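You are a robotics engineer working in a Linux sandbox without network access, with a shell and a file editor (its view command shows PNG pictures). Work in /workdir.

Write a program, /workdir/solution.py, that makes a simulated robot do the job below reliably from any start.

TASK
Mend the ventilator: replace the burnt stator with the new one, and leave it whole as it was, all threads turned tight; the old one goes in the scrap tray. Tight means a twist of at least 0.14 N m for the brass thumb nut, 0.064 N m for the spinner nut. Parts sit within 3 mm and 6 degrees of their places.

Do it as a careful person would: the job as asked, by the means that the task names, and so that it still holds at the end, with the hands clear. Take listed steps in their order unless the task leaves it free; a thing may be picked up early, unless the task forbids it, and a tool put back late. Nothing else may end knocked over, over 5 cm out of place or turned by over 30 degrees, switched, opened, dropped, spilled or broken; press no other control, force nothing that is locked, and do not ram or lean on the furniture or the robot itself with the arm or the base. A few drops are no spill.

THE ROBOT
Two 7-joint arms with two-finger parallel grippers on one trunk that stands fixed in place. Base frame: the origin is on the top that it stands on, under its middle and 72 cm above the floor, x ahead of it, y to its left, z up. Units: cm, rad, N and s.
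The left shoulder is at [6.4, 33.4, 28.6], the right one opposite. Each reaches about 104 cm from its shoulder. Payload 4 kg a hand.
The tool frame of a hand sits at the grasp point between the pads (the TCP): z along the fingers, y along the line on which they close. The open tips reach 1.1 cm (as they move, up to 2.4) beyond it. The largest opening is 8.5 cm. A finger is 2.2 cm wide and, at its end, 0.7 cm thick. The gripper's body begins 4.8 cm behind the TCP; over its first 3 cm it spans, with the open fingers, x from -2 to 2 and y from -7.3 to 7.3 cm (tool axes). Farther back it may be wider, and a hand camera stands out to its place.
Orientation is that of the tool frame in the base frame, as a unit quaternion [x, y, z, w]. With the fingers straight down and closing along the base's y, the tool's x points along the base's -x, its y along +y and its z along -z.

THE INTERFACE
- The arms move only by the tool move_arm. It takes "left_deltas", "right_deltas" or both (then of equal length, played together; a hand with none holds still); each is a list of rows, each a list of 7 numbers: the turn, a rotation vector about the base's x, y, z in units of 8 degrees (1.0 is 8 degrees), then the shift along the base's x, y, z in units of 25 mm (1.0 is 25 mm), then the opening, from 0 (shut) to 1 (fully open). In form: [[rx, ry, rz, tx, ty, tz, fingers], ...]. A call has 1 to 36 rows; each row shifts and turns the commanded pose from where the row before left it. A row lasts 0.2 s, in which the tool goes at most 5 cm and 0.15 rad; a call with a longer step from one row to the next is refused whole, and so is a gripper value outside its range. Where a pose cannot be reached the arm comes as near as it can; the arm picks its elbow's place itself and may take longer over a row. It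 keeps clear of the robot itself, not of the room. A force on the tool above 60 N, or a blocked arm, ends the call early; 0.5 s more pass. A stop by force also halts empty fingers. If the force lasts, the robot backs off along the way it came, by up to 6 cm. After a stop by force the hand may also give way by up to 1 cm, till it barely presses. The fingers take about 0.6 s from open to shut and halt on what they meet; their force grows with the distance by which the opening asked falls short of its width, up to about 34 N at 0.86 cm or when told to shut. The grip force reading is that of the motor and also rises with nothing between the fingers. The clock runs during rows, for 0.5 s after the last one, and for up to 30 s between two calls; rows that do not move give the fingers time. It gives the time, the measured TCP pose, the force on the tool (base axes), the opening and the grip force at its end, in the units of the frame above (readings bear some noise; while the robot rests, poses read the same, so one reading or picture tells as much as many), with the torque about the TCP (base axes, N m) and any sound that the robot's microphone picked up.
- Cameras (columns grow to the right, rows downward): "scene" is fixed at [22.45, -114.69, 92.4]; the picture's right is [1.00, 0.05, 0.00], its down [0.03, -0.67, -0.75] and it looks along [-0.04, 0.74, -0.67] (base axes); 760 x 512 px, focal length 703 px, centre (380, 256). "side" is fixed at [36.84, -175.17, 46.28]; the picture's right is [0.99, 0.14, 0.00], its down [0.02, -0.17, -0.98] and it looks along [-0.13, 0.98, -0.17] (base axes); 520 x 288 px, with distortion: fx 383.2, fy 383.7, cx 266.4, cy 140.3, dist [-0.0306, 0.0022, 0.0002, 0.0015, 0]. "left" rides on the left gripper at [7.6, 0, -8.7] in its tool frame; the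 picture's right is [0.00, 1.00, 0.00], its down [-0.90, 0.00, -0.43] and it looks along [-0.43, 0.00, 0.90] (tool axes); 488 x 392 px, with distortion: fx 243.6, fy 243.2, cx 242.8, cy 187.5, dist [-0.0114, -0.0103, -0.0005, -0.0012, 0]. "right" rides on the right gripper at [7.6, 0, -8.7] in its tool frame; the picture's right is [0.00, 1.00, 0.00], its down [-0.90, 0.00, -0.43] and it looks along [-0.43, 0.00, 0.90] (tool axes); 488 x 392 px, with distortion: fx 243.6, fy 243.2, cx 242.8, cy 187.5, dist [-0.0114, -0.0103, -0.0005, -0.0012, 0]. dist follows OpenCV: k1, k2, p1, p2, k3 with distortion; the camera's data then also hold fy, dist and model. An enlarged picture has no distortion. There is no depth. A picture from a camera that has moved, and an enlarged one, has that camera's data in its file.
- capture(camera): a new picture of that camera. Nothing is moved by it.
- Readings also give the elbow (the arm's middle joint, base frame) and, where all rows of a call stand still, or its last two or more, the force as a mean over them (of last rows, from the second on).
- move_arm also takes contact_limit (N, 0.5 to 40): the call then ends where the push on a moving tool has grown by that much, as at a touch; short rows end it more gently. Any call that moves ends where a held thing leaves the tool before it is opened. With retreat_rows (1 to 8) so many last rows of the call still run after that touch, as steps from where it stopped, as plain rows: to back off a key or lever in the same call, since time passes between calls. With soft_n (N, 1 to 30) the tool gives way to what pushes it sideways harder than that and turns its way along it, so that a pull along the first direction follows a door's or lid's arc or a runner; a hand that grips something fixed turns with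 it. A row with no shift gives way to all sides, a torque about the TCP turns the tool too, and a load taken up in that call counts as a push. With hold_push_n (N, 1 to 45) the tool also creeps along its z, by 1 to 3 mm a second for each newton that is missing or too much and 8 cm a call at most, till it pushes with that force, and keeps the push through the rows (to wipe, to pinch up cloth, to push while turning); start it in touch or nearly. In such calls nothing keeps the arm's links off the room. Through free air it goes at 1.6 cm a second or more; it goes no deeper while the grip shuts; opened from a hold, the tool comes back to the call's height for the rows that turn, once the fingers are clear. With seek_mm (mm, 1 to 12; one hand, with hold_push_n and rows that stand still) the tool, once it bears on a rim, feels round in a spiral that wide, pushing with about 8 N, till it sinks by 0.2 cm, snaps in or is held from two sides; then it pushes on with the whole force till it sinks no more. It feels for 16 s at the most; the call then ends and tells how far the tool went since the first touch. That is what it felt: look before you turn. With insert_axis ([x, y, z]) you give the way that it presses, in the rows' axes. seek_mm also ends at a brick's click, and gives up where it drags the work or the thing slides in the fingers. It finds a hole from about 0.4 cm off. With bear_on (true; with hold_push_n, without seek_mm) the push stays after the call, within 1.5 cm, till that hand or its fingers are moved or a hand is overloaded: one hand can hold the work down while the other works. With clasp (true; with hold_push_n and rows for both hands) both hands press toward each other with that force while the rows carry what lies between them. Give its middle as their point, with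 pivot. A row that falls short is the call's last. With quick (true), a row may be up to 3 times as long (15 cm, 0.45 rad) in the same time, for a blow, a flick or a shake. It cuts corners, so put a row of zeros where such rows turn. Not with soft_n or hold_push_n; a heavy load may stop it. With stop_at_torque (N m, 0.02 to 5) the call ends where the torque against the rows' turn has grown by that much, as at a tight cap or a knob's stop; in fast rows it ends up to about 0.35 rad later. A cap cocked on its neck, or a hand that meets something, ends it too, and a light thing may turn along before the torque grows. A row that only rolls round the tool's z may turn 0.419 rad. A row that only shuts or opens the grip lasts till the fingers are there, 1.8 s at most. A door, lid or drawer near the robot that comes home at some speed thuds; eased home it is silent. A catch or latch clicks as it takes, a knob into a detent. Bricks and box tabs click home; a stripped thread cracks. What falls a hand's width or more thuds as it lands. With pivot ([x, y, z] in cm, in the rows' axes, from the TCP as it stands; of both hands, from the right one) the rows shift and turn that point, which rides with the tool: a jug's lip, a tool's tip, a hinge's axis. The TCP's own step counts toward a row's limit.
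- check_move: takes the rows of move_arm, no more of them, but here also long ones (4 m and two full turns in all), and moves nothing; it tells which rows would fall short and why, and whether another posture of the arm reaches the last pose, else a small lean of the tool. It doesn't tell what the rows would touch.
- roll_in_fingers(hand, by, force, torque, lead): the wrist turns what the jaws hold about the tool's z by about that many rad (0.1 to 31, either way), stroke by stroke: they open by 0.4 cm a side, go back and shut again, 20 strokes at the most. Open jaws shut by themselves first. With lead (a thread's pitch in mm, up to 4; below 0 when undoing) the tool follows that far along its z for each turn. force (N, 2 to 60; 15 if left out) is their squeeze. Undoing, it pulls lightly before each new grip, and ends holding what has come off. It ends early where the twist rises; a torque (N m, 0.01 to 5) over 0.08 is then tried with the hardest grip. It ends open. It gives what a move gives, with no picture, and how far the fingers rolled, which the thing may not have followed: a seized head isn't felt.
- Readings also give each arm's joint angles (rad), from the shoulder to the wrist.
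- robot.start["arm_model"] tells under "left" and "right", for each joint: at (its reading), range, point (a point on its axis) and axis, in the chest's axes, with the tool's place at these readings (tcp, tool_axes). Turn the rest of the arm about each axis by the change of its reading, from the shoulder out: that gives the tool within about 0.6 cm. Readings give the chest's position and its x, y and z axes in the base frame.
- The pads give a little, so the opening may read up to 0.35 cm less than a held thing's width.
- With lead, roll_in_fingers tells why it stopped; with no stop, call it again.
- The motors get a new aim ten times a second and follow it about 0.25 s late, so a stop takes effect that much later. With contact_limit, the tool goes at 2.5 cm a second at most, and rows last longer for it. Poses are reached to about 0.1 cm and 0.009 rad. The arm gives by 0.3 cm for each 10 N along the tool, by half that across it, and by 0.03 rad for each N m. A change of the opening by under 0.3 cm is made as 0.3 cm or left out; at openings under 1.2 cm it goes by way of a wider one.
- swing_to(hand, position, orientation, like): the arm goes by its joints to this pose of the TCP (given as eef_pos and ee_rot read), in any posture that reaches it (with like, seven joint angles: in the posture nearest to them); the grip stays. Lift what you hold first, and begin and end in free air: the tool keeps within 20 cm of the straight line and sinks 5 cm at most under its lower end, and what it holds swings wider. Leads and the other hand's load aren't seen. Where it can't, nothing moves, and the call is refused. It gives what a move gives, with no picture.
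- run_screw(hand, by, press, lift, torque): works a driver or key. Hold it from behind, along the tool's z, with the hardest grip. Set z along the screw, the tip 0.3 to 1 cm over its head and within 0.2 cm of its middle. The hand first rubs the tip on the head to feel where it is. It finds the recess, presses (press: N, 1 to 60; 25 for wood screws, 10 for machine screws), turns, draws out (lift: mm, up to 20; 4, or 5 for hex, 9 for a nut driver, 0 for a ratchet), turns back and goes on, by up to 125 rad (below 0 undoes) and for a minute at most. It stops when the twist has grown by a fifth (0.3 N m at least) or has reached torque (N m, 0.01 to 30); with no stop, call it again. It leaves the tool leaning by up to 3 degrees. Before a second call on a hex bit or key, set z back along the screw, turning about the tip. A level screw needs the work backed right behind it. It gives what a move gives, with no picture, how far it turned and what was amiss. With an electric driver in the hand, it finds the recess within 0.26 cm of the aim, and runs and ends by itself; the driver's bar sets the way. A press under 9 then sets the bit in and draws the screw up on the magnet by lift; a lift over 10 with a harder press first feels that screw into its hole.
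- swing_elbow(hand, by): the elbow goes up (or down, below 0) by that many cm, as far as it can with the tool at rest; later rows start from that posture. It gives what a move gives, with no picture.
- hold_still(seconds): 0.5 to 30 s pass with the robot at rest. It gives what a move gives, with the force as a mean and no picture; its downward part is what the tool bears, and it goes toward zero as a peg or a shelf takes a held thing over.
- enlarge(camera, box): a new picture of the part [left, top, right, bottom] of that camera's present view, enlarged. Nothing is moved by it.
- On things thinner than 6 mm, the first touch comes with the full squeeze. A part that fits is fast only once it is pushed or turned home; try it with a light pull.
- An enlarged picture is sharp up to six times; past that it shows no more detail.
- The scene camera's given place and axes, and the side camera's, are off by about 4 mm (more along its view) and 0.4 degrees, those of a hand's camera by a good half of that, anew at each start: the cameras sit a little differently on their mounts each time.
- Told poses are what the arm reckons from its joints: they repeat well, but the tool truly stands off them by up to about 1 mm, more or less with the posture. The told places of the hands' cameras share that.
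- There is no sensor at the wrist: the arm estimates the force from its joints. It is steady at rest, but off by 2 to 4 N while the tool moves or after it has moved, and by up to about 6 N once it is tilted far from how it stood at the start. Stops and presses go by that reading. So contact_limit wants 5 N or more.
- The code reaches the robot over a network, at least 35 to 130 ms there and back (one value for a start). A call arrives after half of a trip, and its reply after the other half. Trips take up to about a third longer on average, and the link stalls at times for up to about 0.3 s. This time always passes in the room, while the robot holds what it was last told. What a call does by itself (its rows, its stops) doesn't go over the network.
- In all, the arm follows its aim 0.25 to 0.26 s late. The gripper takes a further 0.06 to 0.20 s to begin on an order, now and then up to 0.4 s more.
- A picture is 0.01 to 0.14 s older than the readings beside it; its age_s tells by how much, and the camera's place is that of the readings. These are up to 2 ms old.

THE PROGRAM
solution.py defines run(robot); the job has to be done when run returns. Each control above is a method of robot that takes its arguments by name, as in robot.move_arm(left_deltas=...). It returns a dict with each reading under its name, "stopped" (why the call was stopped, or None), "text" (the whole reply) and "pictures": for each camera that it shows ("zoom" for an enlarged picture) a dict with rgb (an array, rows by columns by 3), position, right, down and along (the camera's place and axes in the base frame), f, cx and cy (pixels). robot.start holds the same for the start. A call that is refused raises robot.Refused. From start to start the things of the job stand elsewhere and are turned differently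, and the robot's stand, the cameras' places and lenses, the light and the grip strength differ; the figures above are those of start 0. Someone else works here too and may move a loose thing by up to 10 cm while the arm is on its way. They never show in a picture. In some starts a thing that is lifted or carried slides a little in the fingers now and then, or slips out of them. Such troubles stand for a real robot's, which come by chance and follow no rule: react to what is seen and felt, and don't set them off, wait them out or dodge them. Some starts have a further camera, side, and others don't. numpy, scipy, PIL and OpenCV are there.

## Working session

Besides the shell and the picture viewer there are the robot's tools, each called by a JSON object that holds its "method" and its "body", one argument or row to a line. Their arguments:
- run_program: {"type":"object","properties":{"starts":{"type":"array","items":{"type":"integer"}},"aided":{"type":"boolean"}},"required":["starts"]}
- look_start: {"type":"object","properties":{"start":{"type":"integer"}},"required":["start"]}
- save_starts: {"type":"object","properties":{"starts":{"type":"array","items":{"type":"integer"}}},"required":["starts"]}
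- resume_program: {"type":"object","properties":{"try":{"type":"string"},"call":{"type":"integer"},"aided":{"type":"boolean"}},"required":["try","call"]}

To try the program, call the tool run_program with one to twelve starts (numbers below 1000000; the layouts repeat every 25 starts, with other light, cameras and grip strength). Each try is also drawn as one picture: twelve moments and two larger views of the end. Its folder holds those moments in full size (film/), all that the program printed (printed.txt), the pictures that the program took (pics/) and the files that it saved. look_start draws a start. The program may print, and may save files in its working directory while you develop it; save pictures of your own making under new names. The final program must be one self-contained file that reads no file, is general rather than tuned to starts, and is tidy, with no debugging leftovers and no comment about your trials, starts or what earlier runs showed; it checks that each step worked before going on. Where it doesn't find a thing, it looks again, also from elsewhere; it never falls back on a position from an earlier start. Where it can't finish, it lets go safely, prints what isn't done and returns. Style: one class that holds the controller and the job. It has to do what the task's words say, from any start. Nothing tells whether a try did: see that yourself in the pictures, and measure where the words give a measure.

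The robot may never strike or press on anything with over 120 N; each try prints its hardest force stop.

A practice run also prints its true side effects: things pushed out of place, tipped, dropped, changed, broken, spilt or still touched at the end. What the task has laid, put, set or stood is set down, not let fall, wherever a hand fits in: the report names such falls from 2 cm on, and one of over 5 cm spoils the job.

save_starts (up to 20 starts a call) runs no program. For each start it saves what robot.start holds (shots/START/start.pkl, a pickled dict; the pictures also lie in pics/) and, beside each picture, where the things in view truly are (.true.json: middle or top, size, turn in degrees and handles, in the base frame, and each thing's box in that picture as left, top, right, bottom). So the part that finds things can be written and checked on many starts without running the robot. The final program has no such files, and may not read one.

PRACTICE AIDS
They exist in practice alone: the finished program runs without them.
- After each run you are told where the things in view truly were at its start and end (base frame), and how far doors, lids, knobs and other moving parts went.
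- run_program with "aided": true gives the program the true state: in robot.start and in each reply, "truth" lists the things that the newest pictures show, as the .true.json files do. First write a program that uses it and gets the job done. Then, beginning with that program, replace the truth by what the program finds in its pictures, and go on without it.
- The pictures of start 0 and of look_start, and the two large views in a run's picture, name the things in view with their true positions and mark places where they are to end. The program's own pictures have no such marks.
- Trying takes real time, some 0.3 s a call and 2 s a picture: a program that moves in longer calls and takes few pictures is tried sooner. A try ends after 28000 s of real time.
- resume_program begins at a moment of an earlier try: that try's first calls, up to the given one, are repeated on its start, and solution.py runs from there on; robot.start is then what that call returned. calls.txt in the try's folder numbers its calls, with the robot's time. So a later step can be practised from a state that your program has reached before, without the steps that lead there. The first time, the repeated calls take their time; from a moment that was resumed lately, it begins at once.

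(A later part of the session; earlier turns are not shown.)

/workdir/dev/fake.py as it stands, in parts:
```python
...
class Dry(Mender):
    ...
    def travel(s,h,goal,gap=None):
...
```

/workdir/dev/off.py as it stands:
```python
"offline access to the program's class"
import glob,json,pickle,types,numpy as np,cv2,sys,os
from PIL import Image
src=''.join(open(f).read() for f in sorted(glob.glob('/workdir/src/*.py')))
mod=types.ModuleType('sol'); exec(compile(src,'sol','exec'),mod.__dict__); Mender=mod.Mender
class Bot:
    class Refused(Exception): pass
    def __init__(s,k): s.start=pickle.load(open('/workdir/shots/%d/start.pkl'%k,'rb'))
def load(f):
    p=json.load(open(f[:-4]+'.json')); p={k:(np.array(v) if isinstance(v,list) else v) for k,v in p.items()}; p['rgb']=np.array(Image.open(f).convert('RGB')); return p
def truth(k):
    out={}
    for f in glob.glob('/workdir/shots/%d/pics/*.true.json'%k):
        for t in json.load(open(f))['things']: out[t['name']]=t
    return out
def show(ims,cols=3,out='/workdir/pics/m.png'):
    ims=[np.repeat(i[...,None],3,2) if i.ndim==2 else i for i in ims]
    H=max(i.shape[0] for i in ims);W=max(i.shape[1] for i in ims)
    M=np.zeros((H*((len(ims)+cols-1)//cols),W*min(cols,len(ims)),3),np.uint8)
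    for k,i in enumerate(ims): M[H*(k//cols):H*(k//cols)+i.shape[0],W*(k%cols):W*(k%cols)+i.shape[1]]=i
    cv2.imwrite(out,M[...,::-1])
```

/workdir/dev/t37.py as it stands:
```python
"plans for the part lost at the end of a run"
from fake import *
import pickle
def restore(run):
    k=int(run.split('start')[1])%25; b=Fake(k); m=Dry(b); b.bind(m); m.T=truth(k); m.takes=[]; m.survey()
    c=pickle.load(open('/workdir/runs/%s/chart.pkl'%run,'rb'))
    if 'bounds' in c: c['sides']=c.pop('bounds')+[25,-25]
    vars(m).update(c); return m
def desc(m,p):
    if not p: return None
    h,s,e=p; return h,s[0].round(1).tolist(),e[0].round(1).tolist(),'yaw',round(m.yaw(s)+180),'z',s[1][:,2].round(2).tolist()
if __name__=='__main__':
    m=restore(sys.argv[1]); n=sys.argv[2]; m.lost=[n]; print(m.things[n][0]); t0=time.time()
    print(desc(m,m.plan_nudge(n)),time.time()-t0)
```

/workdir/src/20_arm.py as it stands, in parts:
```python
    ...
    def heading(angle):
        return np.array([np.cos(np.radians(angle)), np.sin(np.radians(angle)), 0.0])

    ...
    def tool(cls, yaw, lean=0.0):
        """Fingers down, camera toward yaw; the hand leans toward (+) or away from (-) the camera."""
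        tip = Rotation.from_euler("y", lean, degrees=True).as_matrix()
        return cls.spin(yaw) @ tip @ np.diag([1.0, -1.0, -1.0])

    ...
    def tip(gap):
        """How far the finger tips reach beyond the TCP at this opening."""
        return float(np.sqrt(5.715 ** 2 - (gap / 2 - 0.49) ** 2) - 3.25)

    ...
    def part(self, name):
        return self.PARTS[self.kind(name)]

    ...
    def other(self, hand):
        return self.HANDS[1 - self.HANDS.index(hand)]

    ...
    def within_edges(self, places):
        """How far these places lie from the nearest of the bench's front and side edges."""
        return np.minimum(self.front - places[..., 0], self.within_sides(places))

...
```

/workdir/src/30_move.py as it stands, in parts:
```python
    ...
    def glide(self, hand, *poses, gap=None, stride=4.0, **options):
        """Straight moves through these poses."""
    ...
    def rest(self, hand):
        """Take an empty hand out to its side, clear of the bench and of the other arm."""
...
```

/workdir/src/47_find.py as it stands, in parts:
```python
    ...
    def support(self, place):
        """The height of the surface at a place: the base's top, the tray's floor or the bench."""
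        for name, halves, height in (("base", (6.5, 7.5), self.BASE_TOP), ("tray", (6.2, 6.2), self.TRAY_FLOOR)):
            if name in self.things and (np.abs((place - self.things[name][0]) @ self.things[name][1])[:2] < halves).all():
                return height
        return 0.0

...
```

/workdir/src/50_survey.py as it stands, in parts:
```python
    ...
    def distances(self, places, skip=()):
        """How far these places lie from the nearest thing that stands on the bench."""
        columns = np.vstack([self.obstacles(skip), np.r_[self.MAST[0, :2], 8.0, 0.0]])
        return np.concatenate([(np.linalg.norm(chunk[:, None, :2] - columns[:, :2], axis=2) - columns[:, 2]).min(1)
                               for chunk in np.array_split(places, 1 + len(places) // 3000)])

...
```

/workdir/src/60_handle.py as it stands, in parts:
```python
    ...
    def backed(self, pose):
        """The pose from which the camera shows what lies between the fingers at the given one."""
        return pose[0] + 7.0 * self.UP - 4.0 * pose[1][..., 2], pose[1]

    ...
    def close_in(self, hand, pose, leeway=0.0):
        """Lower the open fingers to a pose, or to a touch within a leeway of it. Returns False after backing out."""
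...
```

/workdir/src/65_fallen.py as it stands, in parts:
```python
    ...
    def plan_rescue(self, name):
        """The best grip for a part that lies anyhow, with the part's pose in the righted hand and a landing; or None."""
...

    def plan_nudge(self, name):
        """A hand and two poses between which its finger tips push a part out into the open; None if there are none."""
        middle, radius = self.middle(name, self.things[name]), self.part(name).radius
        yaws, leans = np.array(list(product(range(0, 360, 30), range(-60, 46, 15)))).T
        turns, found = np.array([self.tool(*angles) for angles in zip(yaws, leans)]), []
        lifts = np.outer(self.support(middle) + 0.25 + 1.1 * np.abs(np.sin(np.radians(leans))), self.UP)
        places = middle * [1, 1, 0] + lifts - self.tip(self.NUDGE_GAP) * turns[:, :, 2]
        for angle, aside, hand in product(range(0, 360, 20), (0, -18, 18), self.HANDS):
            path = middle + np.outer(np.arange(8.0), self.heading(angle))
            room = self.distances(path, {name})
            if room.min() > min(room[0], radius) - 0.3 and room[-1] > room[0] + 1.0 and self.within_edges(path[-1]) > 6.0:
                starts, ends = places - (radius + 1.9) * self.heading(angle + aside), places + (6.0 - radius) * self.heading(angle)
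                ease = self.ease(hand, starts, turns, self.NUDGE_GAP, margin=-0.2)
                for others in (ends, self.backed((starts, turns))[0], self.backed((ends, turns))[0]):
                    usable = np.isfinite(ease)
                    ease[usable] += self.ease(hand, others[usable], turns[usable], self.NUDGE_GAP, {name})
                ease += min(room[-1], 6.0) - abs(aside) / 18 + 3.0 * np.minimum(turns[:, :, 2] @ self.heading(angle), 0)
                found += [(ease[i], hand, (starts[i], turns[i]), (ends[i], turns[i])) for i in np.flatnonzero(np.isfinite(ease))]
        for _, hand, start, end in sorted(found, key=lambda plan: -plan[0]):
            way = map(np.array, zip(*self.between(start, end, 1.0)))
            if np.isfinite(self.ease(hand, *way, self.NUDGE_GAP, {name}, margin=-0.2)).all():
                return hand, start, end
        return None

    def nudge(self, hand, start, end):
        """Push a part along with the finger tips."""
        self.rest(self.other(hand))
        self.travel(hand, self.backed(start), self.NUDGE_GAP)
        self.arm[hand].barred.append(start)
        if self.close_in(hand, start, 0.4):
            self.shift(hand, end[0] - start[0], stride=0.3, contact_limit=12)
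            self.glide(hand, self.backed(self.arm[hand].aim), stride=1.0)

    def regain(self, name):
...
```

View /workdir/runs/035_start1103/pics/492_right.png

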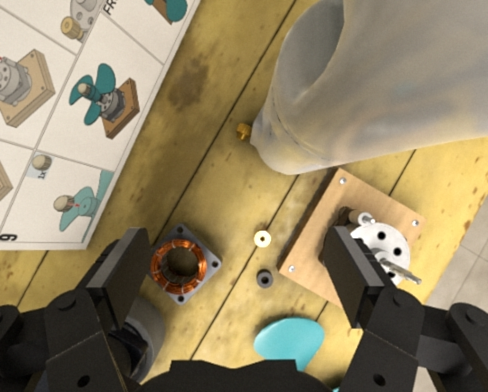

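View /workdir/runs/035_start1103/film.png

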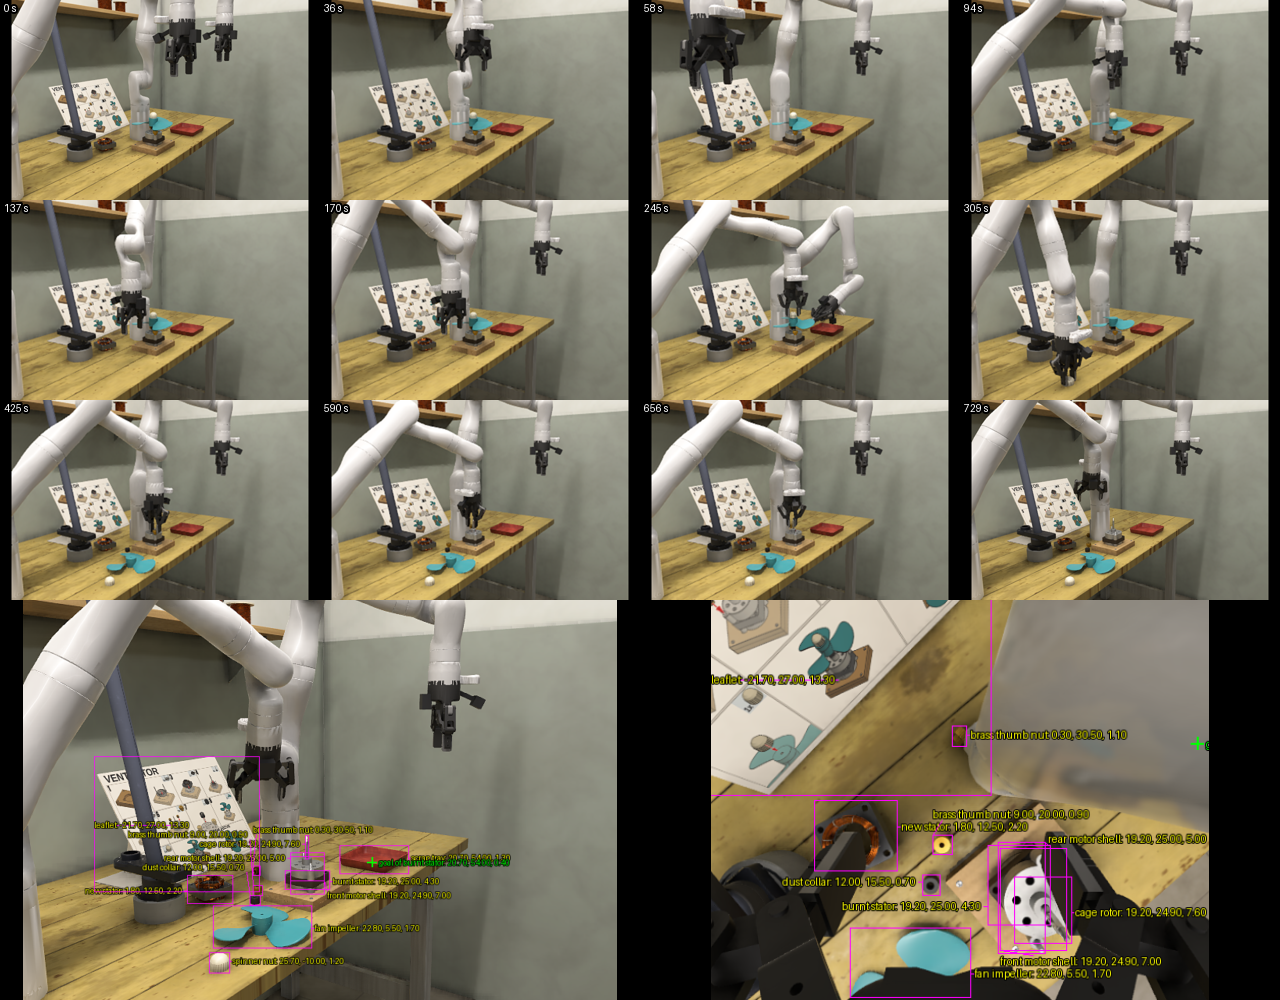

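```bash
cd /workdir/dev && head -c 600 e1.py e2.py e3.py e4.py e5.py exp.py; grep -rhoi "[^.']*\(itself\|too near\|too close\)[^.']*" ../runs/*/log.txt | sed 's/[0-9.]\+/N/g' | sort | uniq -c | sort -rn | head -20
```

```text
==> e1.py <==
def run(robot):
    m=X(robot); l,r='left','right'; F=np.array([14.2,-10,0]); U=m.UP
    m.arm[l].gap=8.5; m.arm[r].gap=8.5
    m.shift(l,U*10); m.to(l,[30,20,30],m.tool(-45))
    R=m.tool(180,-60); G=F+[1.8,0,5.2]
    m.sw(r,G+[14,-5,20],R); m.to(r,G+[0,0,13]); m.cap(r,'c0'); m.to(r,G+[6,0,9]); m.cap(r,'c1'); m.to(r,G+[6,0,3.5]); m.to(r,G,stride=0.5,contact_limit=8); m.log(r,'at old'); m.cap(r,'c2')
    m.grip(r,5); m.log(r,'gripped'); m.tr('burnt','rear','rotor')
    for z in (0.6,1.5,3,5.5,13): m.to(r,G+U*z,stride=0.3 if z<6 else 2); m.log(r,'lift'); m.tr('burnt','rear','rotor')
    m.cap(r
==> e2.py <==
def run(robot):
    m=X(robot); l,r='left','right'; F=np.array([14.2,-10,0]); U=m.UP
    m.arm[l].gap=8.5; m.arm[r].gap=8.5
    S=np.array([14.5,3.45,0]); R=m.tool(45)
    m.to(l,S+U*20,R,gap=3.6); m.to(l,S+U*7); m.to(l,S+U*5.27,stride=0.5); m.grip(l,0.8); m.log(l,'shell'); m.to(l,S+U*20.5); m.cap(l,'s0'); m.tr('front')
    m.to(l,F+U*20.5); m.cap(l,'s1'); m.tr('front')
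    for k,d in enumerate([(0.15,0),(0,-0.25),(-0.35,0),(0,0)]):
        d=np.r_[d,0]
        m.to(l,F+d+U*19.5); m.to(l,F+d+U*9.7,stride=0.4,contact_limit=6); m.log(l,'ins %s'%d); m.cap(l,'s%d'%(k+2)); m.tr('front','rear','roto
==> e3.py <==
def run(robot):
    m=X(robot); l,r='left','right'; F=np.array([14.2,-10,0]); U=m.UP
    m.arm[l].gap=3.2; m.arm[r].gap=8.5
    A=F+[2.95,-2.93,0]
    for i in range(5):
        m.to(l,np.r_[A[:2],10.55],m.tool(0),gap=2.9)
        m.roll(l,1.5,force=15,torque=0.2,lead=1.0); m.tr('thumb','rear')
        if m.now['stopped']: break
    print(m.now['text'])
    for t in (0.2,0.3):
        m.to(l,np.r_[A[:2],10.55],m.tool(0),gap=2.9)
        m.roll(l,1.5,force=15,torque=t,lead=1.0); m.tr('thumb','rear')
    m.to(l,np.r_[A[:2],10.55],m.tool(-20),gap=2.9); m.grip(l,0.5); m.now=robot.hold_still(second
==> e4.py <==
def run(robot):
    m=Mender(robot); c=np.array([19.2,25,0]); m.place_fan(((c,np.eye(3)),(c,np.eye(3))))
    m.worker,m.helper='right','left'
    print(m.arm['left'].points[:2])
    m.raise_elbow('right'); m.travel('right',(np.array([26,18,30.]),m.tool(-45)),3.0); print('R',m.joints('right'))
    for ang in (34,60,10):
        p=np.array([6.4,33.4,0])+38*m.heading(ang)+32*m.UP
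        m.travel('left',(p,m.tool(ang))); print('L',ang,m.joints('left'),m.now['time'])
        for back in (0,-1.0,1.0,2.0):
            out=[]
            for yaw in range(-105,30,15):
                pl=m.seats['secon
==> e5.py <==
class Room(Watched):
    def mend(s):
        for hand in sorted(s.HANDS, key=lambda hand: -abs(s.arm[hand].aim[0][1])):
            s.raise_elbow(hand); s.rest(hand)
        fan=np.array([t for t in s.robot.known['rear motor shell']][0]['centre'])*[1,1,0]
        s.place_fan((fan,np.eye(3)),0.0)
        s.helper,s.worker=sorted(s.HANDS,key=lambda hand: np.linalg.norm(s.arm[hand].points[0]-fan))
        sg=s.arm[s.helper].side; name='second nut' if sg>0 else 'first nut'
        if sg<0: name='second nut'
        nut=s.things[name][0]; sh=s.arm[s.helper].points[1]
        def survey(tag):
     
==> exp.py <==
import pickle
from PIL import Image
class X(Mender):
    def outline(self,name,thing): return [thing]
    def log(s,h,tag=''):
        r=s.now; R=s.pose(h)[1]
        extra=[l for l in r['text'].split('\n') if not any(l.startswith(k) for k in ('left_','right_','chest','time','left joints','right joints'))]
        print(tag,'t',r['time'],r[h+'_eef_pos'],'yaw',round(s.bearing(R[:,0]),1),'F',r[h+'_force'],'T',r[h+'_wrist_torque'],'gap',r[h+'_finger_gap'],(r['stopped'] or '')[:70],[e[:200] for e in extra if e!=r['stopped']] or '')
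    def tr(s,*names):
        out=[t for t in s.now.get('truth',[]
```

```bash
cd /workdir/dev && cat aid.py | head -80; cat fake.py
```

```text
class Checked(Watched):
    "the real program; the truth is only compared and logged"
    ctx=None; last=None
    def zoom(s,h,middle,radius):
        v=super().zoom(h,middle,radius); s.keep(s.ctx[0],s.ctx[1],v,guess=s.ctx[2]); return v
    def fit(s,*a):
        r=super().fit(*a); s.last=round(float(r[1]),2); return r
    def versus(s,name,pose):
        t=s.true_pose(name,pose[0],True)
        if not t: return 'no truth'
        per={'stator':90,'shell':180,'impeller':360,'tray':90}.get(s.kind(name))
        return 'err %s %s tilt %s'%((pose[0]-t[0]).round(2).tolist(),round(s.wrap(s.yaw(pose)-s.yaw(t),per),1) if per else '',t[2].get('tilt'))
    def inspect(s,h,name,pose=None):
        guess=pose or s.things[name]; s.ctx=('inspect',name,guess); r=super().inspect(h,name,pose); p=s.things[name] if r else guess
        s.robot.say('   inspect' if pose is None else '   try',name,r,s.last,p[0].round(2).tolist(),s.versus(name,p),'built' if name in s.built else '','rec',len(s.records)-1); return r
    def inspect_held(s,h):
        held=s.arm[h].held; p0=s.compose(s.pose(h),held.pose); s.ctx=('held',held.name,p0); r=super().inspect_held(h); p=s.compose(s.pose(h),held.pose)
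        s.robot.say('   held',held.name,r,s.last,'moved',(p[0]-p0[0]).round(2).tolist(),'tilt %.1f'%np.degrees(np.arccos(min(1,p[1][2,2]))),s.versus(held.name,p),'rec',len(s.records)-1); return r
    def inspect_seat(s,h,name):
        s.ctx=('seat',name,s.seats[name]); super().inspect_seat(h,name); t=s.true_pose('rear',None,True); off=s.STUDS.get(name,np.zeros(3))
        s.robot.say('   seat',name,s.last,t and ('err',(s.seats[name][0]-t[0]-t[1]@off)[:2].round(2).tolist()),round(s.yaw(s.seats[name]),1),[brief(t) for t in s.robot.truth if 'rear' in t['name'] or 'rotor' in t['name']])
    def survey(s):
        super().survey()
        s.robot.say('survey',s.worker,'front',s.front,'sides',s.sides,{h:(a.mount.round(2).tolist(),a.tint.round(2).tolist()) for h,a in s.arm.items()},'columns',len(s.columns))
        for n in ('burnt stator','impeller','new stator','tray'):
            t=s.true_pose(n,s.things[n][0]); s.robot.say('   ',n,s.things[n][0].round(2).tolist(),round(s.yaw(s.things[n]),1),t and (t[0].round(2).tolist(),round(s.yaw(t),1)))
    def regain(s,name):
        s.robot.capture(camera='scene'); s.robot.say('LOST',name,[brief(t) for t in s.robot.truth if t['name']==NAMES.get(s.kind(name),name)]); return super().regain(name)
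    def guesses(s,views,name,heights):
        r=super().guesses(views,name,heights)
        if len(views)>1: s.robot.say('   guesses',name,np.round(r,1).tolist(),'recs to',len(s.records)-1)
        return r
    def fit_freely(s,*a):
        t0=time.process_time(); r=super().fit_freely(*a); s.robot.say('      free fit',len(a[0]),'views',s.middle(a[1],r[0]).round(2).tolist(),'tilt %.0f toward %.0f a %.2f'%(s.tilt(r[0]),s.bearing(r[0][1][:,2]),r[1]),'cpu %.0f'%(time.process_time()-t0)); s.last=None; return r
    def examine(s,name,point):
        s.ctx=('fallen',name,(point,np.eye(3))); r=super().examine(name,point); p=s.things[name]
        s.robot.say('   examined',name,r,r and (s.middle(name,p).round(2).tolist(),round(s.tilt(p)),s.last),'lost' if name in s.lost else 'built' if name in s.built else 'stands','TRUE',[brief(t) for t in s.robot.known.get(NAMES.get(s.kind(name),name),[])],'rec',len(s.records)-1); return r
    def stand_up(s,name,g,righted,landing):
        s.robot.say('stand_up',name,g.hand,'yaw',g.yaw,'lean %.0f -> %.0f left %.0f'%(np.degrees(np.arctan2(-g.pose[1][2,0]*-1,-g.pose[1][2,2]))*-1,g.lean,g.left),'width',g.width,'rating %.1f'%g.rating,'to',landing[0].round(1).tolist(),landing[1]); return super().stand_up(name,g,righted,landing)
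    def pinch(s,h,w,*a):
        r=super().pinch(h,w,*a)
        if not r: s.robot.say('   pinch failed')
        return r
    def close_in(s,*a):
        r=super().close_in(*a)
        if not r: s.robot.say('   close_in failed')
        return r
    def travel(s,h,goal,gap=None):
        try: return super().travel(h,goal,gap)
        except s.Blocked: s.robot.say('   BLOCKED',h,goal[0].round(1).tolist(),round(s.yaw(goal)+180)); raise
    def centre_impeller(s,stroke):
        super().centre_impeller(stroke); s.robot.capture(camera='scene'); s.robot.say('centred; first',round(s.blades_at_first),[brief(t) for t in s.robot.truth if t['name'] in('fan impeller','cage rotor')])
    def mend(s):
        super().mend(); s.robot.capture(camera='scene'); s.robot.say([brief(t) for t in s.robot.truth])
JOB=Checked
"kinematic stand-in for checking plans and logic offline"
import sys,time,traceback
sys.path.insert(0,'/workdir/dev')
from off import *
from scipy.spatial.transform import Rotation
class Fake(Bot):
    def bind(s,m):
        s.m=m; s.t=0; s.calls=0; s.st={h:dict(q=m.joints(h),pose=m.pose(h),gap=8.5) for h in m.HANDS}; s.tight=set(); s.low=9; s.swings=0; s.short=0; s.elbows=0; s.high={}; s.expo=0; s.back=9
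    def reply(s,stopped=None,text=''):
        s.calls+=1; r=dict(stopped=stopped,text=text,time=s.t)
        for h,a in s.st.items():
            r[h+'_eef_pos']=a['pose'][0].copy(); r[h+'_ee_rot']=Rotation.from_matrix(a['pose'][1]).as_quat(); r[h+'_joint angles']=a['q']; r[h+'_finger_gap']=a['gap']; r[h+'_force']=[0,0,0]; r[h+'_wrist_torque']=[0,0,0]
        return r
    def between(s,h):
        m=s.m; a=m.arm[h]
        if a.held: return a.held.name
        p=s.st[h]['pose'][0]
        for n,(pl,t) in m.things.items():
            if m.kind(n) in m.PARTS and 'room' not in n and np.linalg.norm((p-pl)[:2])<(2.5 if 'stator' in n else 1.7) and 0.3<p[2]-pl[2]-m.part(n).floor<3 and (n not in m.built or m.kind(n)=='nut' or not any(m.things[o][0][2]>pl[2] for o in m.built)): return n
    def move_arm(s,left_deltas=None,right_deltas=None,contact_limit=None,**k):
        m=s.m; h='left' if left_deltas else 'right'; a=s.st[h]; rows=left_deltas or right_deltas; assert len(rows)<=36
        s.t+=0.6
        for r in rows:
            r=np.array(r); tw=np.radians(r[:3]*8); sh=r[3:6]*2.5
            p,R=a['pose']; roll=np.linalg.norm(np.cross(tw,R[:,2]))<1e-3
            assert np.linalg.norm(sh)<=5 and np.linalg.norm(tw)<=(0.419 if roll else 0.15),(r,)
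            new=(p+sh,Rotation.from_rotvec(tw).as_matrix()@R); s.t+=0.2
            q,ok=m.solve(h,new[0][None],new[1][None],a['q'][None])
            if not ok[0]: print('   OUT OF REACH',h,new[0].round(1)); return s.reply(None,'out of reach')
            n=s.between(h); held=m.arm[h].held
            s.back=min(s.back,m.chain(h,q)[2][0,3,0])
            if held:
                pl=m.compose(new,held.pose)[0]; s.high[n]=max(s.high.get(n,0),pl[2])
                if np.linalg.norm((pl-m.seats[n][0])[:2])>1: s.expo+=0.2*max(pl[2]-5,0)
            if contact_limit and held:
                pl=m.compose(new,held.pose)[0]; floor=0.0
                if np.linalg.norm((pl-m.seats[n][0])[:2])<0.5: floor=m.entry(n)[2]
                elif np.linalg.norm((pl-m.things['tray'][0])[:2])<3: floor=0.4
                if pl[2]<floor and sh[2]<0:
                    a['pose']=(new[0]+[0,0,floor-pl[2]],new[1]); a['q']=q[0]; return s.reply('force changed')
            if contact_limit and not held and n in s.tight and sh[2]>0 and a['gap']<m.part(n).width+0.1: return s.reply('force changed')
            a['pose'],a['q']=new,q[0]; g=r[6]*8.5
            if n and g<m.part(n).width and a['gap']>=m.part(n).width-0.1: g=m.part(n).width-0.05
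            a['gap']=g
        return s.reply()
    def check_move(s,left_deltas=None,right_deltas=None):
        h='left' if left_deltas else 'right'; a=s.st[h]; rows=left_deltas or right_deltas; assert len(rows)<=36
        q=a['q']; pose=a['pose']; s.calls+=1
        for r in rows:
            r=np.array(r); end=(pose[0]+r[3:6]*2.5,Rotation.from_rotvec(np.radians(r[:3]*8)).as_matrix()@pose[1])
            for p,R in s.m.between(pose,end):
                (q,),(ok,)=s.m.solve(h,p[None],R[None],q[None])
                if not ok: s.short+=1; return dict(text='would fall short')
            pose=end
        return dict(text='every row is in reach')
    def hold_still(s,seconds): s.t+=seconds; return s.reply()
    def roll_in_fingers(s,hand,**k): s.tight.add(s.between(hand)); s.t+=12; return s.reply('the twist rose to the torque asked for')
    def swing_elbow(s,hand,by):
        a=s.st[hand]; q=a['q'].copy(); s.elbows+=1
        def el(q): return s.m.chain(hand,q[None])[2][0,3,2]
        for f in range(80):
            pl,tu,po,ax=s.m.chain(hand,q[None]); J=np.concatenate([np.cross(ax,pl[:,None]-po),30*ax],2)[0]
            nv=np.linalg.svd(J.T)[2][-1]; best=q
            for sg in (1,-1):
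                qq,ok=s.m.solve(hand,a['pose'][0][None],a['pose'][1][None],(q+sg*0.05*nv)[None])
                if ok[0] and el(qq[0])>el(best)+0.01: best=qq[0]
            if best is q: break
            q=best
        a['q']=q; s.t+=3; return s.reply()
    def swing_to(s,hand,position,orientation,like):
        s.st[hand].update(q=np.array(like),pose=(np.array(position),Rotation.from_quat(orientation).as_matrix())); s.t+=5; s.swings+=1; return s.reply()
class Dry(Mender):
    verbose=False
    def snap(s,h): return types.SimpleNamespace(picture=None,hand=h)
    def view(s,*a): return types.SimpleNamespace(picture=None,hand=a[1])
    def tints(s,v): return np.zeros((3,2,2))
    def bench_mask(s,v): return np.zeros((2,2))
    def calibrate(s,h,v): print('  calib views',h,len(v),end=';'); return 99
    def fan(s): return np.array(s.T['burnt stator']['centre'])*[1,1,0]
    def blobs(s,v,n,height=0): return [(1,s.fan().tolist())]
    def fit(s,views,shape,pose,*a): return pose,0.9
    def blade_yaw(s,v,p,near,*a): return near
    def tray_as_booked(s,v): return True
    def sight(s,v,n):
        if n=='tray': s.things[n]=(s.fan()+[1.5,29,0],np.eye(3))
        elif n not in s.things: t=s.T[n]; s.things[n]=(np.array(t['centre'])*[1,1,0],s.spin(t['yaw']))
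        return True
    def chart(s,v):
        c=s.things['base'][0]; X,Y=s.cells[...,0],s.cells[...,1]; s.columns=np.zeros((0,4)); s.sides=np.array([max(-85,c[1]-68),min(85,c[1]+68)]); s.front=c[0]+14
        s.bare=(X<c[0]+14)&((X>-9)|(np.abs(Y-c[1])>24))&(np.abs(Y-c[1])<68)&(s.distances(s.cells.reshape(-1,3)).reshape(X.shape)>1)
        s.columns=np.array([(x,y,1.8,h) for x,h in((-11,6),(-14,14),(-18,25)) for y in np.arange(c[1]-22,c[1]+22,2.5)])
    rng=None
    def inspect(s,h,n,pose=None):
        if s.rng and sys._getframe(1).f_code.co_name=='reach_for' and n not in s.built and n not in s.moved and s.rng.random()<0.45:
            s.moved.add(n); p,t=s.things[n]
            for _ in range(50):
                q=p+s.heading(s.rng.uniform(0,360))*s.rng.uniform(4,10)
                cols=np.vstack([(0,0,5.2,0)]+[(*a.points[0,:2],4.8,0) for a in s.arm.values()]+[s.columns]+[s.outline(o) for o in s.things if o!=n and 'room' not in o])
                if s.within_edges(q)>3 and (np.linalg.norm(cols[:,:2]-q[:2],axis=1)-cols[:,2]).min()>s.part(n).radius*0.9+0.4:
                    s.things[n]=q,t; s.takes.append('8MOVED%s(%d,%d)'%(n[:3],q[0],q[1])); break
        return True
    def look_round(s,n,p):
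        if n not in s.lost: return super().look_round(n,p)
        s.takes.append('8LOST'+n[:3])
        if s.stands_well(n): s.lost.remove(n)
        return True
    def make_room(s,n,o):
        r=super().make_room(n,o); s.takes.append('8ROOM'+r[0][:3]); return r
    def inspect_held(s,h): return True
    def inspect_seat(s,h,n): return True
    def travel(s,h,goal,gap=None):
        try: return super().travel(h,goal,gap)
        except s.Blocked:
            s.takes.append('BLK8')
            if s.verbose:
                w=s.now[h+'_finger_gap'] if s.arm[h].held or gap is None else gap
                q,ok=s.postures(h,goal[0][None],goal[1][None])
                print('\n  NOWAY',h,s.arm[h].aim[0].round(1),round(s.hand_yaw(h)),'->',goal[0].round(1),round(s.yaw(goal)+180),s.joints(h).round(2),q.round(2),ok)
                if ok[0]: print(s.clearance(h,s.waypoints(h,goal),w).round(1))
                (c,r),(l,t)=s.body(h,q,w); rb=np.vstack([s.MAST,s.spheres(s.other(h))]); co=s.obstacles()
                print('\n    goal: cols',s.above(c,r,co),'robot',s.apart(c,r,rb),'links',s.apart(l,t,rb),'mast',s.apart(l,t,s.MAST),'other q',s.joints(s.other(h)).round(2))
                if s.arm[h].held: print('     load',s.above(*s.load(h,q),co),s.apart(*s.load(h,q),rb))
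            raise
    def stroke(s,n):
        k=super().stroke(n)
        if k.lean or np.ptp(k.rolls)<90: s.takes.append('8stroke(%d,%d,%d)'%(k.yaw,k.lean,np.ptp(k.rolls)))
        return k
    def take(s,n,h,lean,yaw):
        if s.verbose: print('\n  take',n,h,lean,round(yaw),s.things[n][0].round(1),end='')
        s.takes.append('%s:%s%s'%(n[:3]+n[-2:],h[0],lean or '')); return super().take(n,h,lean,yaw)
    def set_down(s,h,p,yaw):
        n=s.arm[h].held.name
        if n in('impeller','shell') or s.within_edges(p)<8: s.takes.append('8%s%s%d(%d,%d)e%.0f'%(n[:3],h[0],s.arm[h].held.lean,p[0],p[1],s.within_edges(p)))
        return super().set_down(h,p,yaw)
if __name__=='__main__':
    Dry.verbose='-v' in sys.argv
    for k in [int(a) for a in sys.argv[1:] if a!='-v']:
        t0=time.time(); b=Fake(k%25); m=Dry(b); b.bind(m); m.T=truth(k%25); m.takes=[]; m.moved=set(); m.rng=k>=25 and np.random.default_rng(k)
        print(k,m.T['burnt stator']['centre'][:2],m.T.get('new stator',{}).get('centre'),end='')
        try: m.mend(); res='ok'
        except Exception as e:
            res='FAIL '+repr(e)
            if not isinstance(e,(RuntimeError,m.Blocked)) or Dry.verbose: traceback.print_exc()
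        print(' ->',res,'t',round(b.t),'calls',b.calls,'swings',b.swings,'short',b.short,'elbows',b.elbows,'back',round(b.back),'expo',round(b.expo),{n[:5]:round(z) for n,z in b.high.items() if z>16.5},'cpu',round(time.time()-t0),'takes',len(m.takes),' '.join(t for t in m.takes if 'or:' in t or '8' in t),flush=True)
```

```bash
cd /workdir && cat src/40_see.py src/45_fit.py
```

```text
    # ------------------------------------------------------------------ pictures

    def view(self, picture, hand=None, mount=None):
        """A picture with its camera, corrected for how a hand's camera sits on its mount."""
        axes = Rotation.from_matrix(np.stack([picture["right"], picture["down"], picture["along"]], 1)).as_matrix()
        if mount is None:
            mount = self.arm[hand].mount if hand else np.zeros(6)
        return SimpleNamespace(
            picture=picture, hand=hand, rgb=picture["rgb"], eye=picture["position"] + axes @ mount[:3],
            axes=axes @ Rotation.from_rotvec(mount[3:], degrees=True).as_matrix(),
            f=np.array([picture["f"], picture.get("fy", picture["f"])]),
            centre=np.array([picture["cx"], picture["cy"]]) - 0.5, dist=picture.get("dist"), slopes={})

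    @staticmethod
    def distort(view, flat):
        if view.dist is None:
            return flat
        k1, k2, p1, p2, k3 = view.dist
        x, y = np.moveaxis(np.clip(flat, -1.5, 1.5), -1, 0)
        r2 = x * x + y * y
        scale = 1 + r2 * (k1 + r2 * (k2 + r2 * k3))
        return np.stack([x * scale + 2 * p1 * x * y + p2 * (r2 + 2 * x * x),
                         y * scale + 2 * p2 * x * y + p1 * (r2 + 2 * y * y)], -1)

    @classmethod
    def project(cls, view, points):
        local = (np.asarray(points, float) - view.eye) @ view.axes
        return view.centre + view.f * cls.distort(view, local[..., :2] / np.maximum(local[..., 2:], 1e-3))

    @classmethod
    def land(cls, view, pixels, height):
        """Where the rays through these pixels meet the level plane at a height."""
        flat = seen = (pixels - view.centre) / view.f
        for _ in range(5):
            flat = flat + seen - cls.distort(view, flat)
        rays = np.concatenate([flat, np.ones_like(flat[..., :1])], -1) @ view.axes.T
        return view.eye + rays * (height - view.eye[2]) / rays[..., 2:]

    @staticmethod
    def sample(image, pixels):
        """Values of an image at a two-dimensional array of pixels; zero outside it."""
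        pixels = np.clip(pixels, -9, 9999).astype(np.float32)
        return cv2.remap(image, pixels[..., 0], pixels[..., 1], cv2.INTER_LINEAR)

    @staticmethod
    def grid(low, high, step, height=0.0):
        x, y = np.meshgrid(*(np.arange(a, b, step) for a, b in zip(low[:2], high[:2])), indexing="ij")
        return np.stack([x, y, np.full_like(x, height, dtype=float)], -1)

    def pause(self, hand):
        """Let the arm come to rest."""
        self.now = self.robot.hold_still(seconds=0.5)
        self.check_hold(hand)

    def snap(self, hand):
        self.pause(hand)
        return self.view(self.robot.capture(camera=hand)["pictures"][hand], hand)

    def zoom(self, hand, middle, radius):
        """An enlarged picture of what lies within a radius of a point."""
        self.pause(hand)
        start = self.robot.start
        lens = self.view(start["pictures"][hand], hand)
        then = np.array(start[hand + "_eef_pos"]), Rotation.from_quat(start[hand + "_ee_rot"]).as_matrix()
        point = self.compose(then, self.compose(self.invert(self.pose(hand)), (middle, np.eye(3))))[0]
        size = np.array(lens.rgb.shape[1::-1])
        half = size * np.clip(radius * lens.f[0] / np.linalg.norm(point - lens.eye) / size[1], 1 / 12, 1 / 2)
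        pixel = np.clip(self.project(lens, point), half, size - half)
        box = np.r_[pixel - half, pixel + half].round().astype(int).tolist()
        return self.view(self.robot.enlarge(camera=hand, box=box)["pictures"]["zoom"], hand)

    @staticmethod
    def tints(view):
        """Per pixel: log ratios red over green and green over blue, and log brightness."""
        light = np.log(cv2.GaussianBlur(view.rgb.astype(np.float32), (0, 0), 1.0) + 8)
        return light[..., 0] - light[..., 1], light[..., 1] - light[..., 2], light.mean(2)

    def bench_mask(self, view):
        """The pixels that show the bare, yellow bench."""
        red, yellow, _ = self.tints(view)
        likely = (yellow > 0.38) & (red > -0.02) & (red < 0.32)
        if likely.mean() < 0.02:
            return np.zeros(red.shape, np.float32)
        near = (np.abs(red - np.median(red[likely])) < 0.065) & (np.abs(yellow - np.median(yellow[likely])) < 0.17)
        return ndimage.binary_opening(ndimage.binary_closing(near, iterations=2), iterations=2).astype(np.float32)

    def calibrate(self, hand, views):
        """Find the camera's true seat on the hand: all its pictures must agree on the bench's grain."""
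        step = 0.14
        ground = self.grid(self.BENCH_LOW, self.BENCH_HIGH, step)
        plans, matches = [], []
        for view in views:
            pixels, light = self.project(view, ground), self.tints(view)[2]
            bare = self.sample(self.bench_mask(view), pixels) > 0.99
            flat = self.sample(light, pixels)
            grain = np.clip(128 + 600 * (flat - cv2.GaussianBlur(flat, (0, 0), 5)), 0, 255).astype(np.uint8)
            close = np.linalg.norm(ground - view.eye, axis=2) < 1.5 * view.eye[2]
            plans.append((view, grain, ndimage.binary_erosion(bare & close, iterations=12)))
        for (one, grain, bare), (two, other_grain, other_bare) in combinations(plans, 2):
            marks = cv2.goodFeaturesToTrack(grain, 120, 0.03, 10, mask=(bare & other_bare).astype(np.uint8), blockSize=9)
            if marks is None:
                continue
            moved, _, _ = cv2.calcOpticalFlowPyrLK(grain, other_grain, marks, None, winSize=(19, 19), maxLevel=1)
            back, _, _ = cv2.calcOpticalFlowPyrLK(other_grain, grain, moved, None, winSize=(19, 19), maxLevel=1)
            good = np.linalg.norm(back - marks, axis=2)[:, 0] < 0.4
            spots = [ground[0, 0] + np.c_[found[good, 0, ::-1] * step, np.zeros(good.sum())] for found in (marks, moved)]
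            matches.append([(view.picture, self.project(view, spot)) for view, spot in zip((one, two), spots)])

        def misfit(mount):
            ends = [[self.land(self.view(picture, mount=mount), pixels, 0.0) for picture, pixels in pair] for pair in matches]
            return np.concatenate([((a - b)[:, :2] / 0.05).ravel() for a, b in ends] + [mount / 0.3])

        mount = self.arm[hand].mount
        for scale in (6.0, 1.0):
            mount = least_squares(misfit, mount, loss="cauchy", f_scale=scale).x
        self.arm[hand].mount = mount
        return int((np.abs(misfit(mount)[:-6]) < 2).sum() / 2)

    # ------------------------------------------------------------------ matching shapes to pictures

    @staticmethod
    @cache
    def rim(radius, half_x=0.0, half_y=0.0):
        """Evenly spaced points round a rounded rectangle, and the directions in which it runs there."""
        angles = np.radians(np.arange(2.5, 365, 5.0))
        path = np.exp(1j * angles) * radius + np.sign(np.cos(angles)) * half_x + 1j * np.sign(np.sin(angles)) * half_y
        run = np.r_[0.0, np.cumsum(np.abs(np.diff(path)))]
        at = np.linspace(0, run[-1], int(min(12 + 3 * run[-1], 64)), endpoint=False) + 0.01
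        here, ahead = np.interp(at, run, path), np.interp(at + 0.01, run, path)
        return [np.c_[z.real, z.imag, np.zeros(len(z))] for z in (here, (ahead - here) / np.abs(ahead - here))]

    def contours(self, shape, pose, eye):
        """Points on the edges of a shape that an eye can see, with the edges' directions, in the shape's frame."""
        eye, found, solids = pose[1].T @ (eye - pose[0]), [], []
        for x, y, radius, bottom, top, *halves in self.SHAPES[shape]:
            points, ways = self.rim(radius, *halves)
            points = points + [x, y, 0]
            slant = (ways[:, 1] * (eye[0] - points[:, 0]) - ways[:, 0] * (eye[1] - points[:, 1])) / np.linalg.norm(eye)
            facing, knurled = slant > 0, (slant > 0.7) & (shape in self.THREADS and radius > 1.0)
            if bottom is not None and top > bottom:
                solids.append(((x, y), halves or 0.0, radius, bottom, top))
                for level, open_to_eye in ((top, eye[2] > top), (bottom, eye[2] < bottom)):
                    found.append(np.hstack([points + level * self.UP, ways])[facing | open_to_eye])
                for corner in points[knurled | (facing != np.roll(facing, 1))]:
                    found += [[*corner[:2], level, *self.UP] for level in np.arange(bottom + 0.2, top, 0.25)]
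            elif (eye[2] > top) == (bottom is not None):
                found.append(np.hstack([points + top * self.UP, ways]))
        if shape == "spinner":
            middle, radius = self.DOME[0] * self.UP, self.DOME[1]
            found[0] = found[0][((found[0][:, :3] - middle) * (eye - found[0][:, :3])).sum(1) > 0]
            toward = Rotation.align_vectors(eye - middle, self.UP)[0].as_matrix()
            points, ways = self.rim(radius)
            points = middle + (points + self.UP * radius ** 2 / np.linalg.norm(eye - middle)) @ toward.T
            found.append(np.hstack([points, ways @ toward.T])[points[:, 2] > solids[0][-1]])
        found = np.vstack(found)
        rays = found[:, None, :3] + np.arange(0.2, 3.0, 0.3)[:, None] * eye / np.linalg.norm(eye)
        hidden = np.zeros(len(found), bool)
        for centre, halves, radius, bottom, top in solids if len(solids) > 1 else ():
            inside = np.linalg.norm(np.maximum(np.abs(rays[..., :2] - centre) - halves, 0), axis=2) < radius - 0.1
            hidden |= (inside & (rays[..., 2] > bottom + 0.05) & (rays[..., 2] < top - 0.05)).any(1)
        return found[~hidden].reshape(-1, 2, 3).transpose(1, 0, 2)

    @staticmethod
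    def slopes(view, blur):
        """Per pixel: the products xx, xy and yy of the colour gradient, scaled so that clear edges peak near one."""
        if blur not in view.slopes:
            light = cv2.GaussianBlur(np.sqrt(view.rgb.astype(np.float32)), (0, 0), blur)
            light += 1.5 * (light - light.mean(2, keepdims=True))
            x, y = cv2.Sobel(light, -1, 1, 0), cv2.Sobel(light, -1, 0, 1)
            products = np.stack([(x * x).sum(2), (x * y).sum(2), (y * y).sum(2)], -1)
            steep = np.sqrt(products[..., 0] + products[..., 2])
            peak = cv2.dilate(steep, np.ones((1 + 2 * int(1.5 * blur + 1),) * 2, np.uint8))
            view.slopes[blur] = products / (peak + 1.5 * np.median(steep) + 0.01)[..., None] ** 2
        return view.slopes[blur]

    def agreement(self, view, contours, places, turn, blur):
        """For each place: how well these contours lie on the picture's edges, blurred by so many cm; from 0 to 1."""
        blur *= view.f[0] / np.linalg.norm(view.eye - places.mean(0))
        slopes = self.slopes(view, 1.15 ** max(0, round(np.log(blur) / np.log(1.15))))
        points = places[:, None] + contours[0] @ turn.T
        pixels, middle = self.project(view, points), points[len(points) // 2]
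        x, y = (self.project(view, middle + 0.02 * contours[1] @ turn.T) - pixels[len(points) // 2]).T
        xx, xy, yy = np.moveaxis(self.sample(slopes, pixels), -1, 0)
        along = np.maximum(xx * x * x + 2 * xy * x * y + yy * y * y, 0) / (x * x + y * y + 1e-12)
        return np.maximum(np.sqrt(np.maximum(xx + yy - along, 0)) - np.sqrt(along), 0).mean(1)

    def extent(self, shape):
        """A shape's greatest radius, and the point on its axis about which it is turned while it is fitted."""
        radius = max(edge[2] + np.hypot(*edge[:2]) + max(edge[5:], default=0) for edge in self.SHAPES[shape])
        return radius, self.UP * (self.PARTS[shape].height / 2 if shape in self.PARTS else 0.0)

    def scan(self, views, shape, middle, turns, shifts, blur):
        """For each rotation of a shape the pose with the best of these shifts of its middle; the best first."""
        tries, pivot = [], self.extent(shape)[1]
        for turn in turns:
            place = middle - turn @ pivot
            contours = [self.contours(shape, (place, turn), view.eye) for view in views]
            scores = np.mean([self.agreement(view, edges, place + shifts, turn, blur) for view, edges in zip(views, contours)], axis=0)
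            tries.append((self.merit(scores.max(), contours), (place + shifts[scores.argmax()], turn)))
        return [pose for _, pose in sorted(tries, key=lambda item: -item[0])]

    @staticmethod
    def merit(agreement, contours):
        """Of two poses that agree equally well, the one that explains more edges is the likelier."""
        return (agreement - 0.15) * np.sqrt(sum(edges.shape[1] for edges in contours))

    def polish(self, views, shape, pose, moves, blurs):
        """The best pose nearby and its agreement; moves: the steps, as shift and rotation vector, that it may take."""
        def moved(change):
            turn = Rotation.from_rotvec(change @ moves[:, 3:]).as_matrix() @ pose[1]
            return pose[0] + change @ moves[:, :3] + (pose[1] - turn) @ pivot, turn

        def misfit(change):
            place, turn = moved(change)
            return -np.mean([self.agreement(view, edges, place[None], turn, blur) for view, edges in zip(views, contours)])

        pivot = self.extent(shape)[1]
        options = dict(xatol=0.02, fatol=1e-3, initial_simplex=0.6 * np.eye(len(moves) + 1, len(moves), -1))
        for blur in blurs:
            contours = [self.contours(shape, pose, view.eye) for view in views]
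            result = minimize(misfit, np.zeros(len(moves)), method="Nelder-Mead", options=options)
            pose = moved(result.x)
        return pose, -result.fun

    def fit(self, views, shape, pose, spans, frame=np.eye(3)):
        """The pose near a given one in which a shape fits the pictures best, and how well it does.

        spans: how far it may lie off along the x, y and z of frame, in yaw and in pitch.
        """
        spans, (radius, pivot) = np.r_[spans, np.zeros(5 - len(spans))], self.extent(shape)
        pixel = min(np.linalg.norm(view.eye - pose[0]) / view.f[0] for view in views)
        step = max(2.5 * pixel, spans[:3].max() / 20)
        steps = step * np.array([1, 1, 3, 1.5 / radius, 3 / radius])
        counts = np.r_[spans[:3], np.radians(spans[3:])] // steps
        ranges = [np.arange(-count, count + 1) * unit for count, unit in zip(counts, steps)]
        turns = [Rotation.from_rotvec(frame @ [0, pitch, yaw]).as_matrix() @ pose[1] for yaw, pitch in product(*ranges[3:])]
        shifts = np.array(list(product(*ranges[:3]))) @ frame.T
        best = self.scan(views, shape, pose[0] + pose[1] @ pivot, turns, shifts, 0.7 * step)[0]
        moves = np.kron(np.eye(2), frame.T)[[0, 1, 2, 5, 4]] * steps[:, None]
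        return self.polish(views, shape, best, moves[spans > 0], (0.7 * step, 1.3 * pixel))

    def fit_freely(self, views, kind, middle):
        """The pose of a part that lies anyhow with its middle near a point, and how well it fits the pictures."""
        part, radius = self.PARTS[kind], self.extent(kind)[0]
        step, turns = 0.17 * radius, []
        rolls = np.arange(0, part.period, 15.0) if kind in ("stator", "shell") else [0.0]
        for tilt in np.arange(0, part.tilts + 1, 15.0):
            sides = np.linspace(0, 360, max(1, round(24 * np.sin(np.radians(tilt)))), endpoint=False)
            turns += [Rotation.from_euler("ZYZ", (side, tilt, roll), degrees=True).as_matrix() for side, roll in product(sides, rolls)]
        reach = range(-15, 16) if kind == "impeller" else range(-3, 4)
        rises = np.arange((part.height / 2 - middle[2]) / step, 13.0, 2.5)
        shifts = np.array(list(product(reach, reach, rises[rises > -13.0]))) * step
        fits, pixel = [], np.linalg.norm(views[0].eye - middle) / views[0].f[0]
        standing = self.fit(views, kind, (middle * [1, 1, 0], self.spin(max(rolls) / 2)),
                            (max(reach) * step, max(reach) * step, 0, 0.6 * max(rolls)))
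        if part.radius > 2.0 and standing[1] > 0.55:
            return standing
        for pose in self.scan(views, kind, middle, turns, shifts, 0.6 * step):
            if all(pose[1][:, 2] @ other[1][:, 2] < 0.9 for other, _ in fits):
                moves = np.kron(np.diag([step, step / radius]), pose[1].T)[:5 if len(rolls) == 1 else 6]
                fits.append(self.polish(views, kind, pose, moves, (0.6 * step, 0.3 * step, 1.3 * pixel)))
                if len(fits) == (6 if part.radius > 2.0 else 24):
                    break
        fits = [standing] + [fit for fit in fits if self.middle(kind, fit[0])[2] > 0.3 * part.height]
        return max(fits, key=lambda fit: self.merit(fit[1], [self.contours(kind, fit[0], view.eye) for view in views]))
```

```bash
cd /workdir/dev && cp -r ../src src_bak6 && cat sub.py && python3 - <<'EOF'
import re
p='/workdir/src/65_fallen.py'; s=open(p).read()
a=s.index('    def plan_nudge'); b=s.index('    def regain')
new='''    def plan_nudge(self, name):
        """A hand, a pose and a shift with which its finger tips push a part out into the open; None if there are none."""
        middle, radius = self.middle(name, self.things[name]), self.part(name).radius
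        yaws, leans = np.array(list(product(range(0, 360, 20), range(-60, 46, 15)))).T
        turns, plans = np.array([self.tool(*angles) for angles in zip(yaws, leans)]), []
        lifts = np.outer(self.support(middle) + 0.25 + 1.1 * np.abs(np.sin(np.radians(leans))), self.UP)
        places = middle * [1, 1, 0] + lifts - self.tip(self.NUDGE_GAP) * turns[:, :, 2]
        for angle, aside, hand in product(range(0, 360, 20), (0.0, -0.8, 0.8), self.HANDS):
            ahead = self.heading(angle)
            room = self.distances(middle + np.outer(np.arange(7.0), ahead), {name})
            if room.min() < min(room[0], radius) - 0.4 or self.within_edges(middle + 6.0 * ahead) < 6.0:
                continue
            starts = places - (radius + 1.6) * ahead + aside * self.heading(angle + 90)
            ease = self.ease(hand, starts, turns, self.NUDGE_GAP, margin=-0.6) - abs(aside) + np.minimum(3.0 * turns[:, :, 2] @ ahead, 0)
            shifts = [self.backed((0.0, turns))[0]] + [length * ahead for length in range(1, 7)]
            for length, shift in enumerate(shifts):
                usable = np.isfinite(ease)
                ease[usable] += self.ease(hand, (starts + shift)[usable], turns[usable], self.NUDGE_GAP, {name}, margin=-0.6) / 7
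                best = np.argmax(ease)
                if length > 2 and np.isfinite(ease[best]):
                    plans.append((ease[best] + length + min(room[length], 6.0), hand, (starts[best], turns[best]), shift))
        return max(plans, key=lambda plan: plan[0])[1:] if plans else None

    def nudge(self, hand, start, shift):
        """Push a part along with the finger tips."""
        self.rest(self.other(hand))
        self.travel(hand, self.backed(start), self.NUDGE_GAP)
        self.arm[hand].barred.append(start)
        if self.close_in(hand, start, 0.4):
            self.shift(hand, shift, stride=0.3, contact_limit=12)
            self.glide(hand, start, self.backed(start), stride=1.0)

'''
open(p,'w').write(s[:a]+new+s[b:])
s=open('t37.py').read().replace("h,s,e=p; return h,s[0].round(1).tolist(),e[0].round(1).tolist()","h,s,e=p; return h,s[0].round(1).tolist(),e.round(1).tolist()")
s+='''
    m.columns=m.columns[np.linalg.norm(m.columns[:,:2]-m.things[n][0][:2],axis=1)>7]; print(desc(m,m.plan_nudge(n)),bool(m.plan_rescue(n)))
'''
open('t37.py','w').write(s)
EOF
python3 t37.py 035_start1103 "second nut"; python3 t37.py 027_start66 collar
```

```text
def sub(f,a,b,n=1):
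    f=f if '/' in f else __import__('glob').glob('/workdir/src/%s*.py'%f)[0]
    s=open(f).read(); assert s.count(a)>=1,(f,a)
    assert n==0 or s.count(a)==n,('count',s.count(a),a)
    open(f,'w').write(s.replace(a,b))
  calib views left 7;  calib views right 11;[ 0.21039871 29.53777673  1.31167972]
('right', [-2.2, 31.8, 2.9], [3.0, -5.2, 0.0], 'yaw', 240, 'z', [0.13, 0.22, -0.97]) 2.877103805541992
('right', [2.0, 26.4, 2.8], [-4.6, 3.9, 0.0], 'yaw', 100, 'z', [-0.12, 0.7, -0.71]) False
  calib views right 7;  calib views left 11;[-3.83408841 -5.03925303  0.        ]
('left', [-1.4, -7.9, 2.9], [-5.6, 2.1, 0.0], 'yaw', -80, 'z', [-0.09, 0.49, -0.87]) 7.163033962249756
('left', [-1.4, -7.9, 2.9], [-5.6, 2.1, 0.0], 'yaw', -80, 'z', [-0.09, 0.49, -0.87]) False
```

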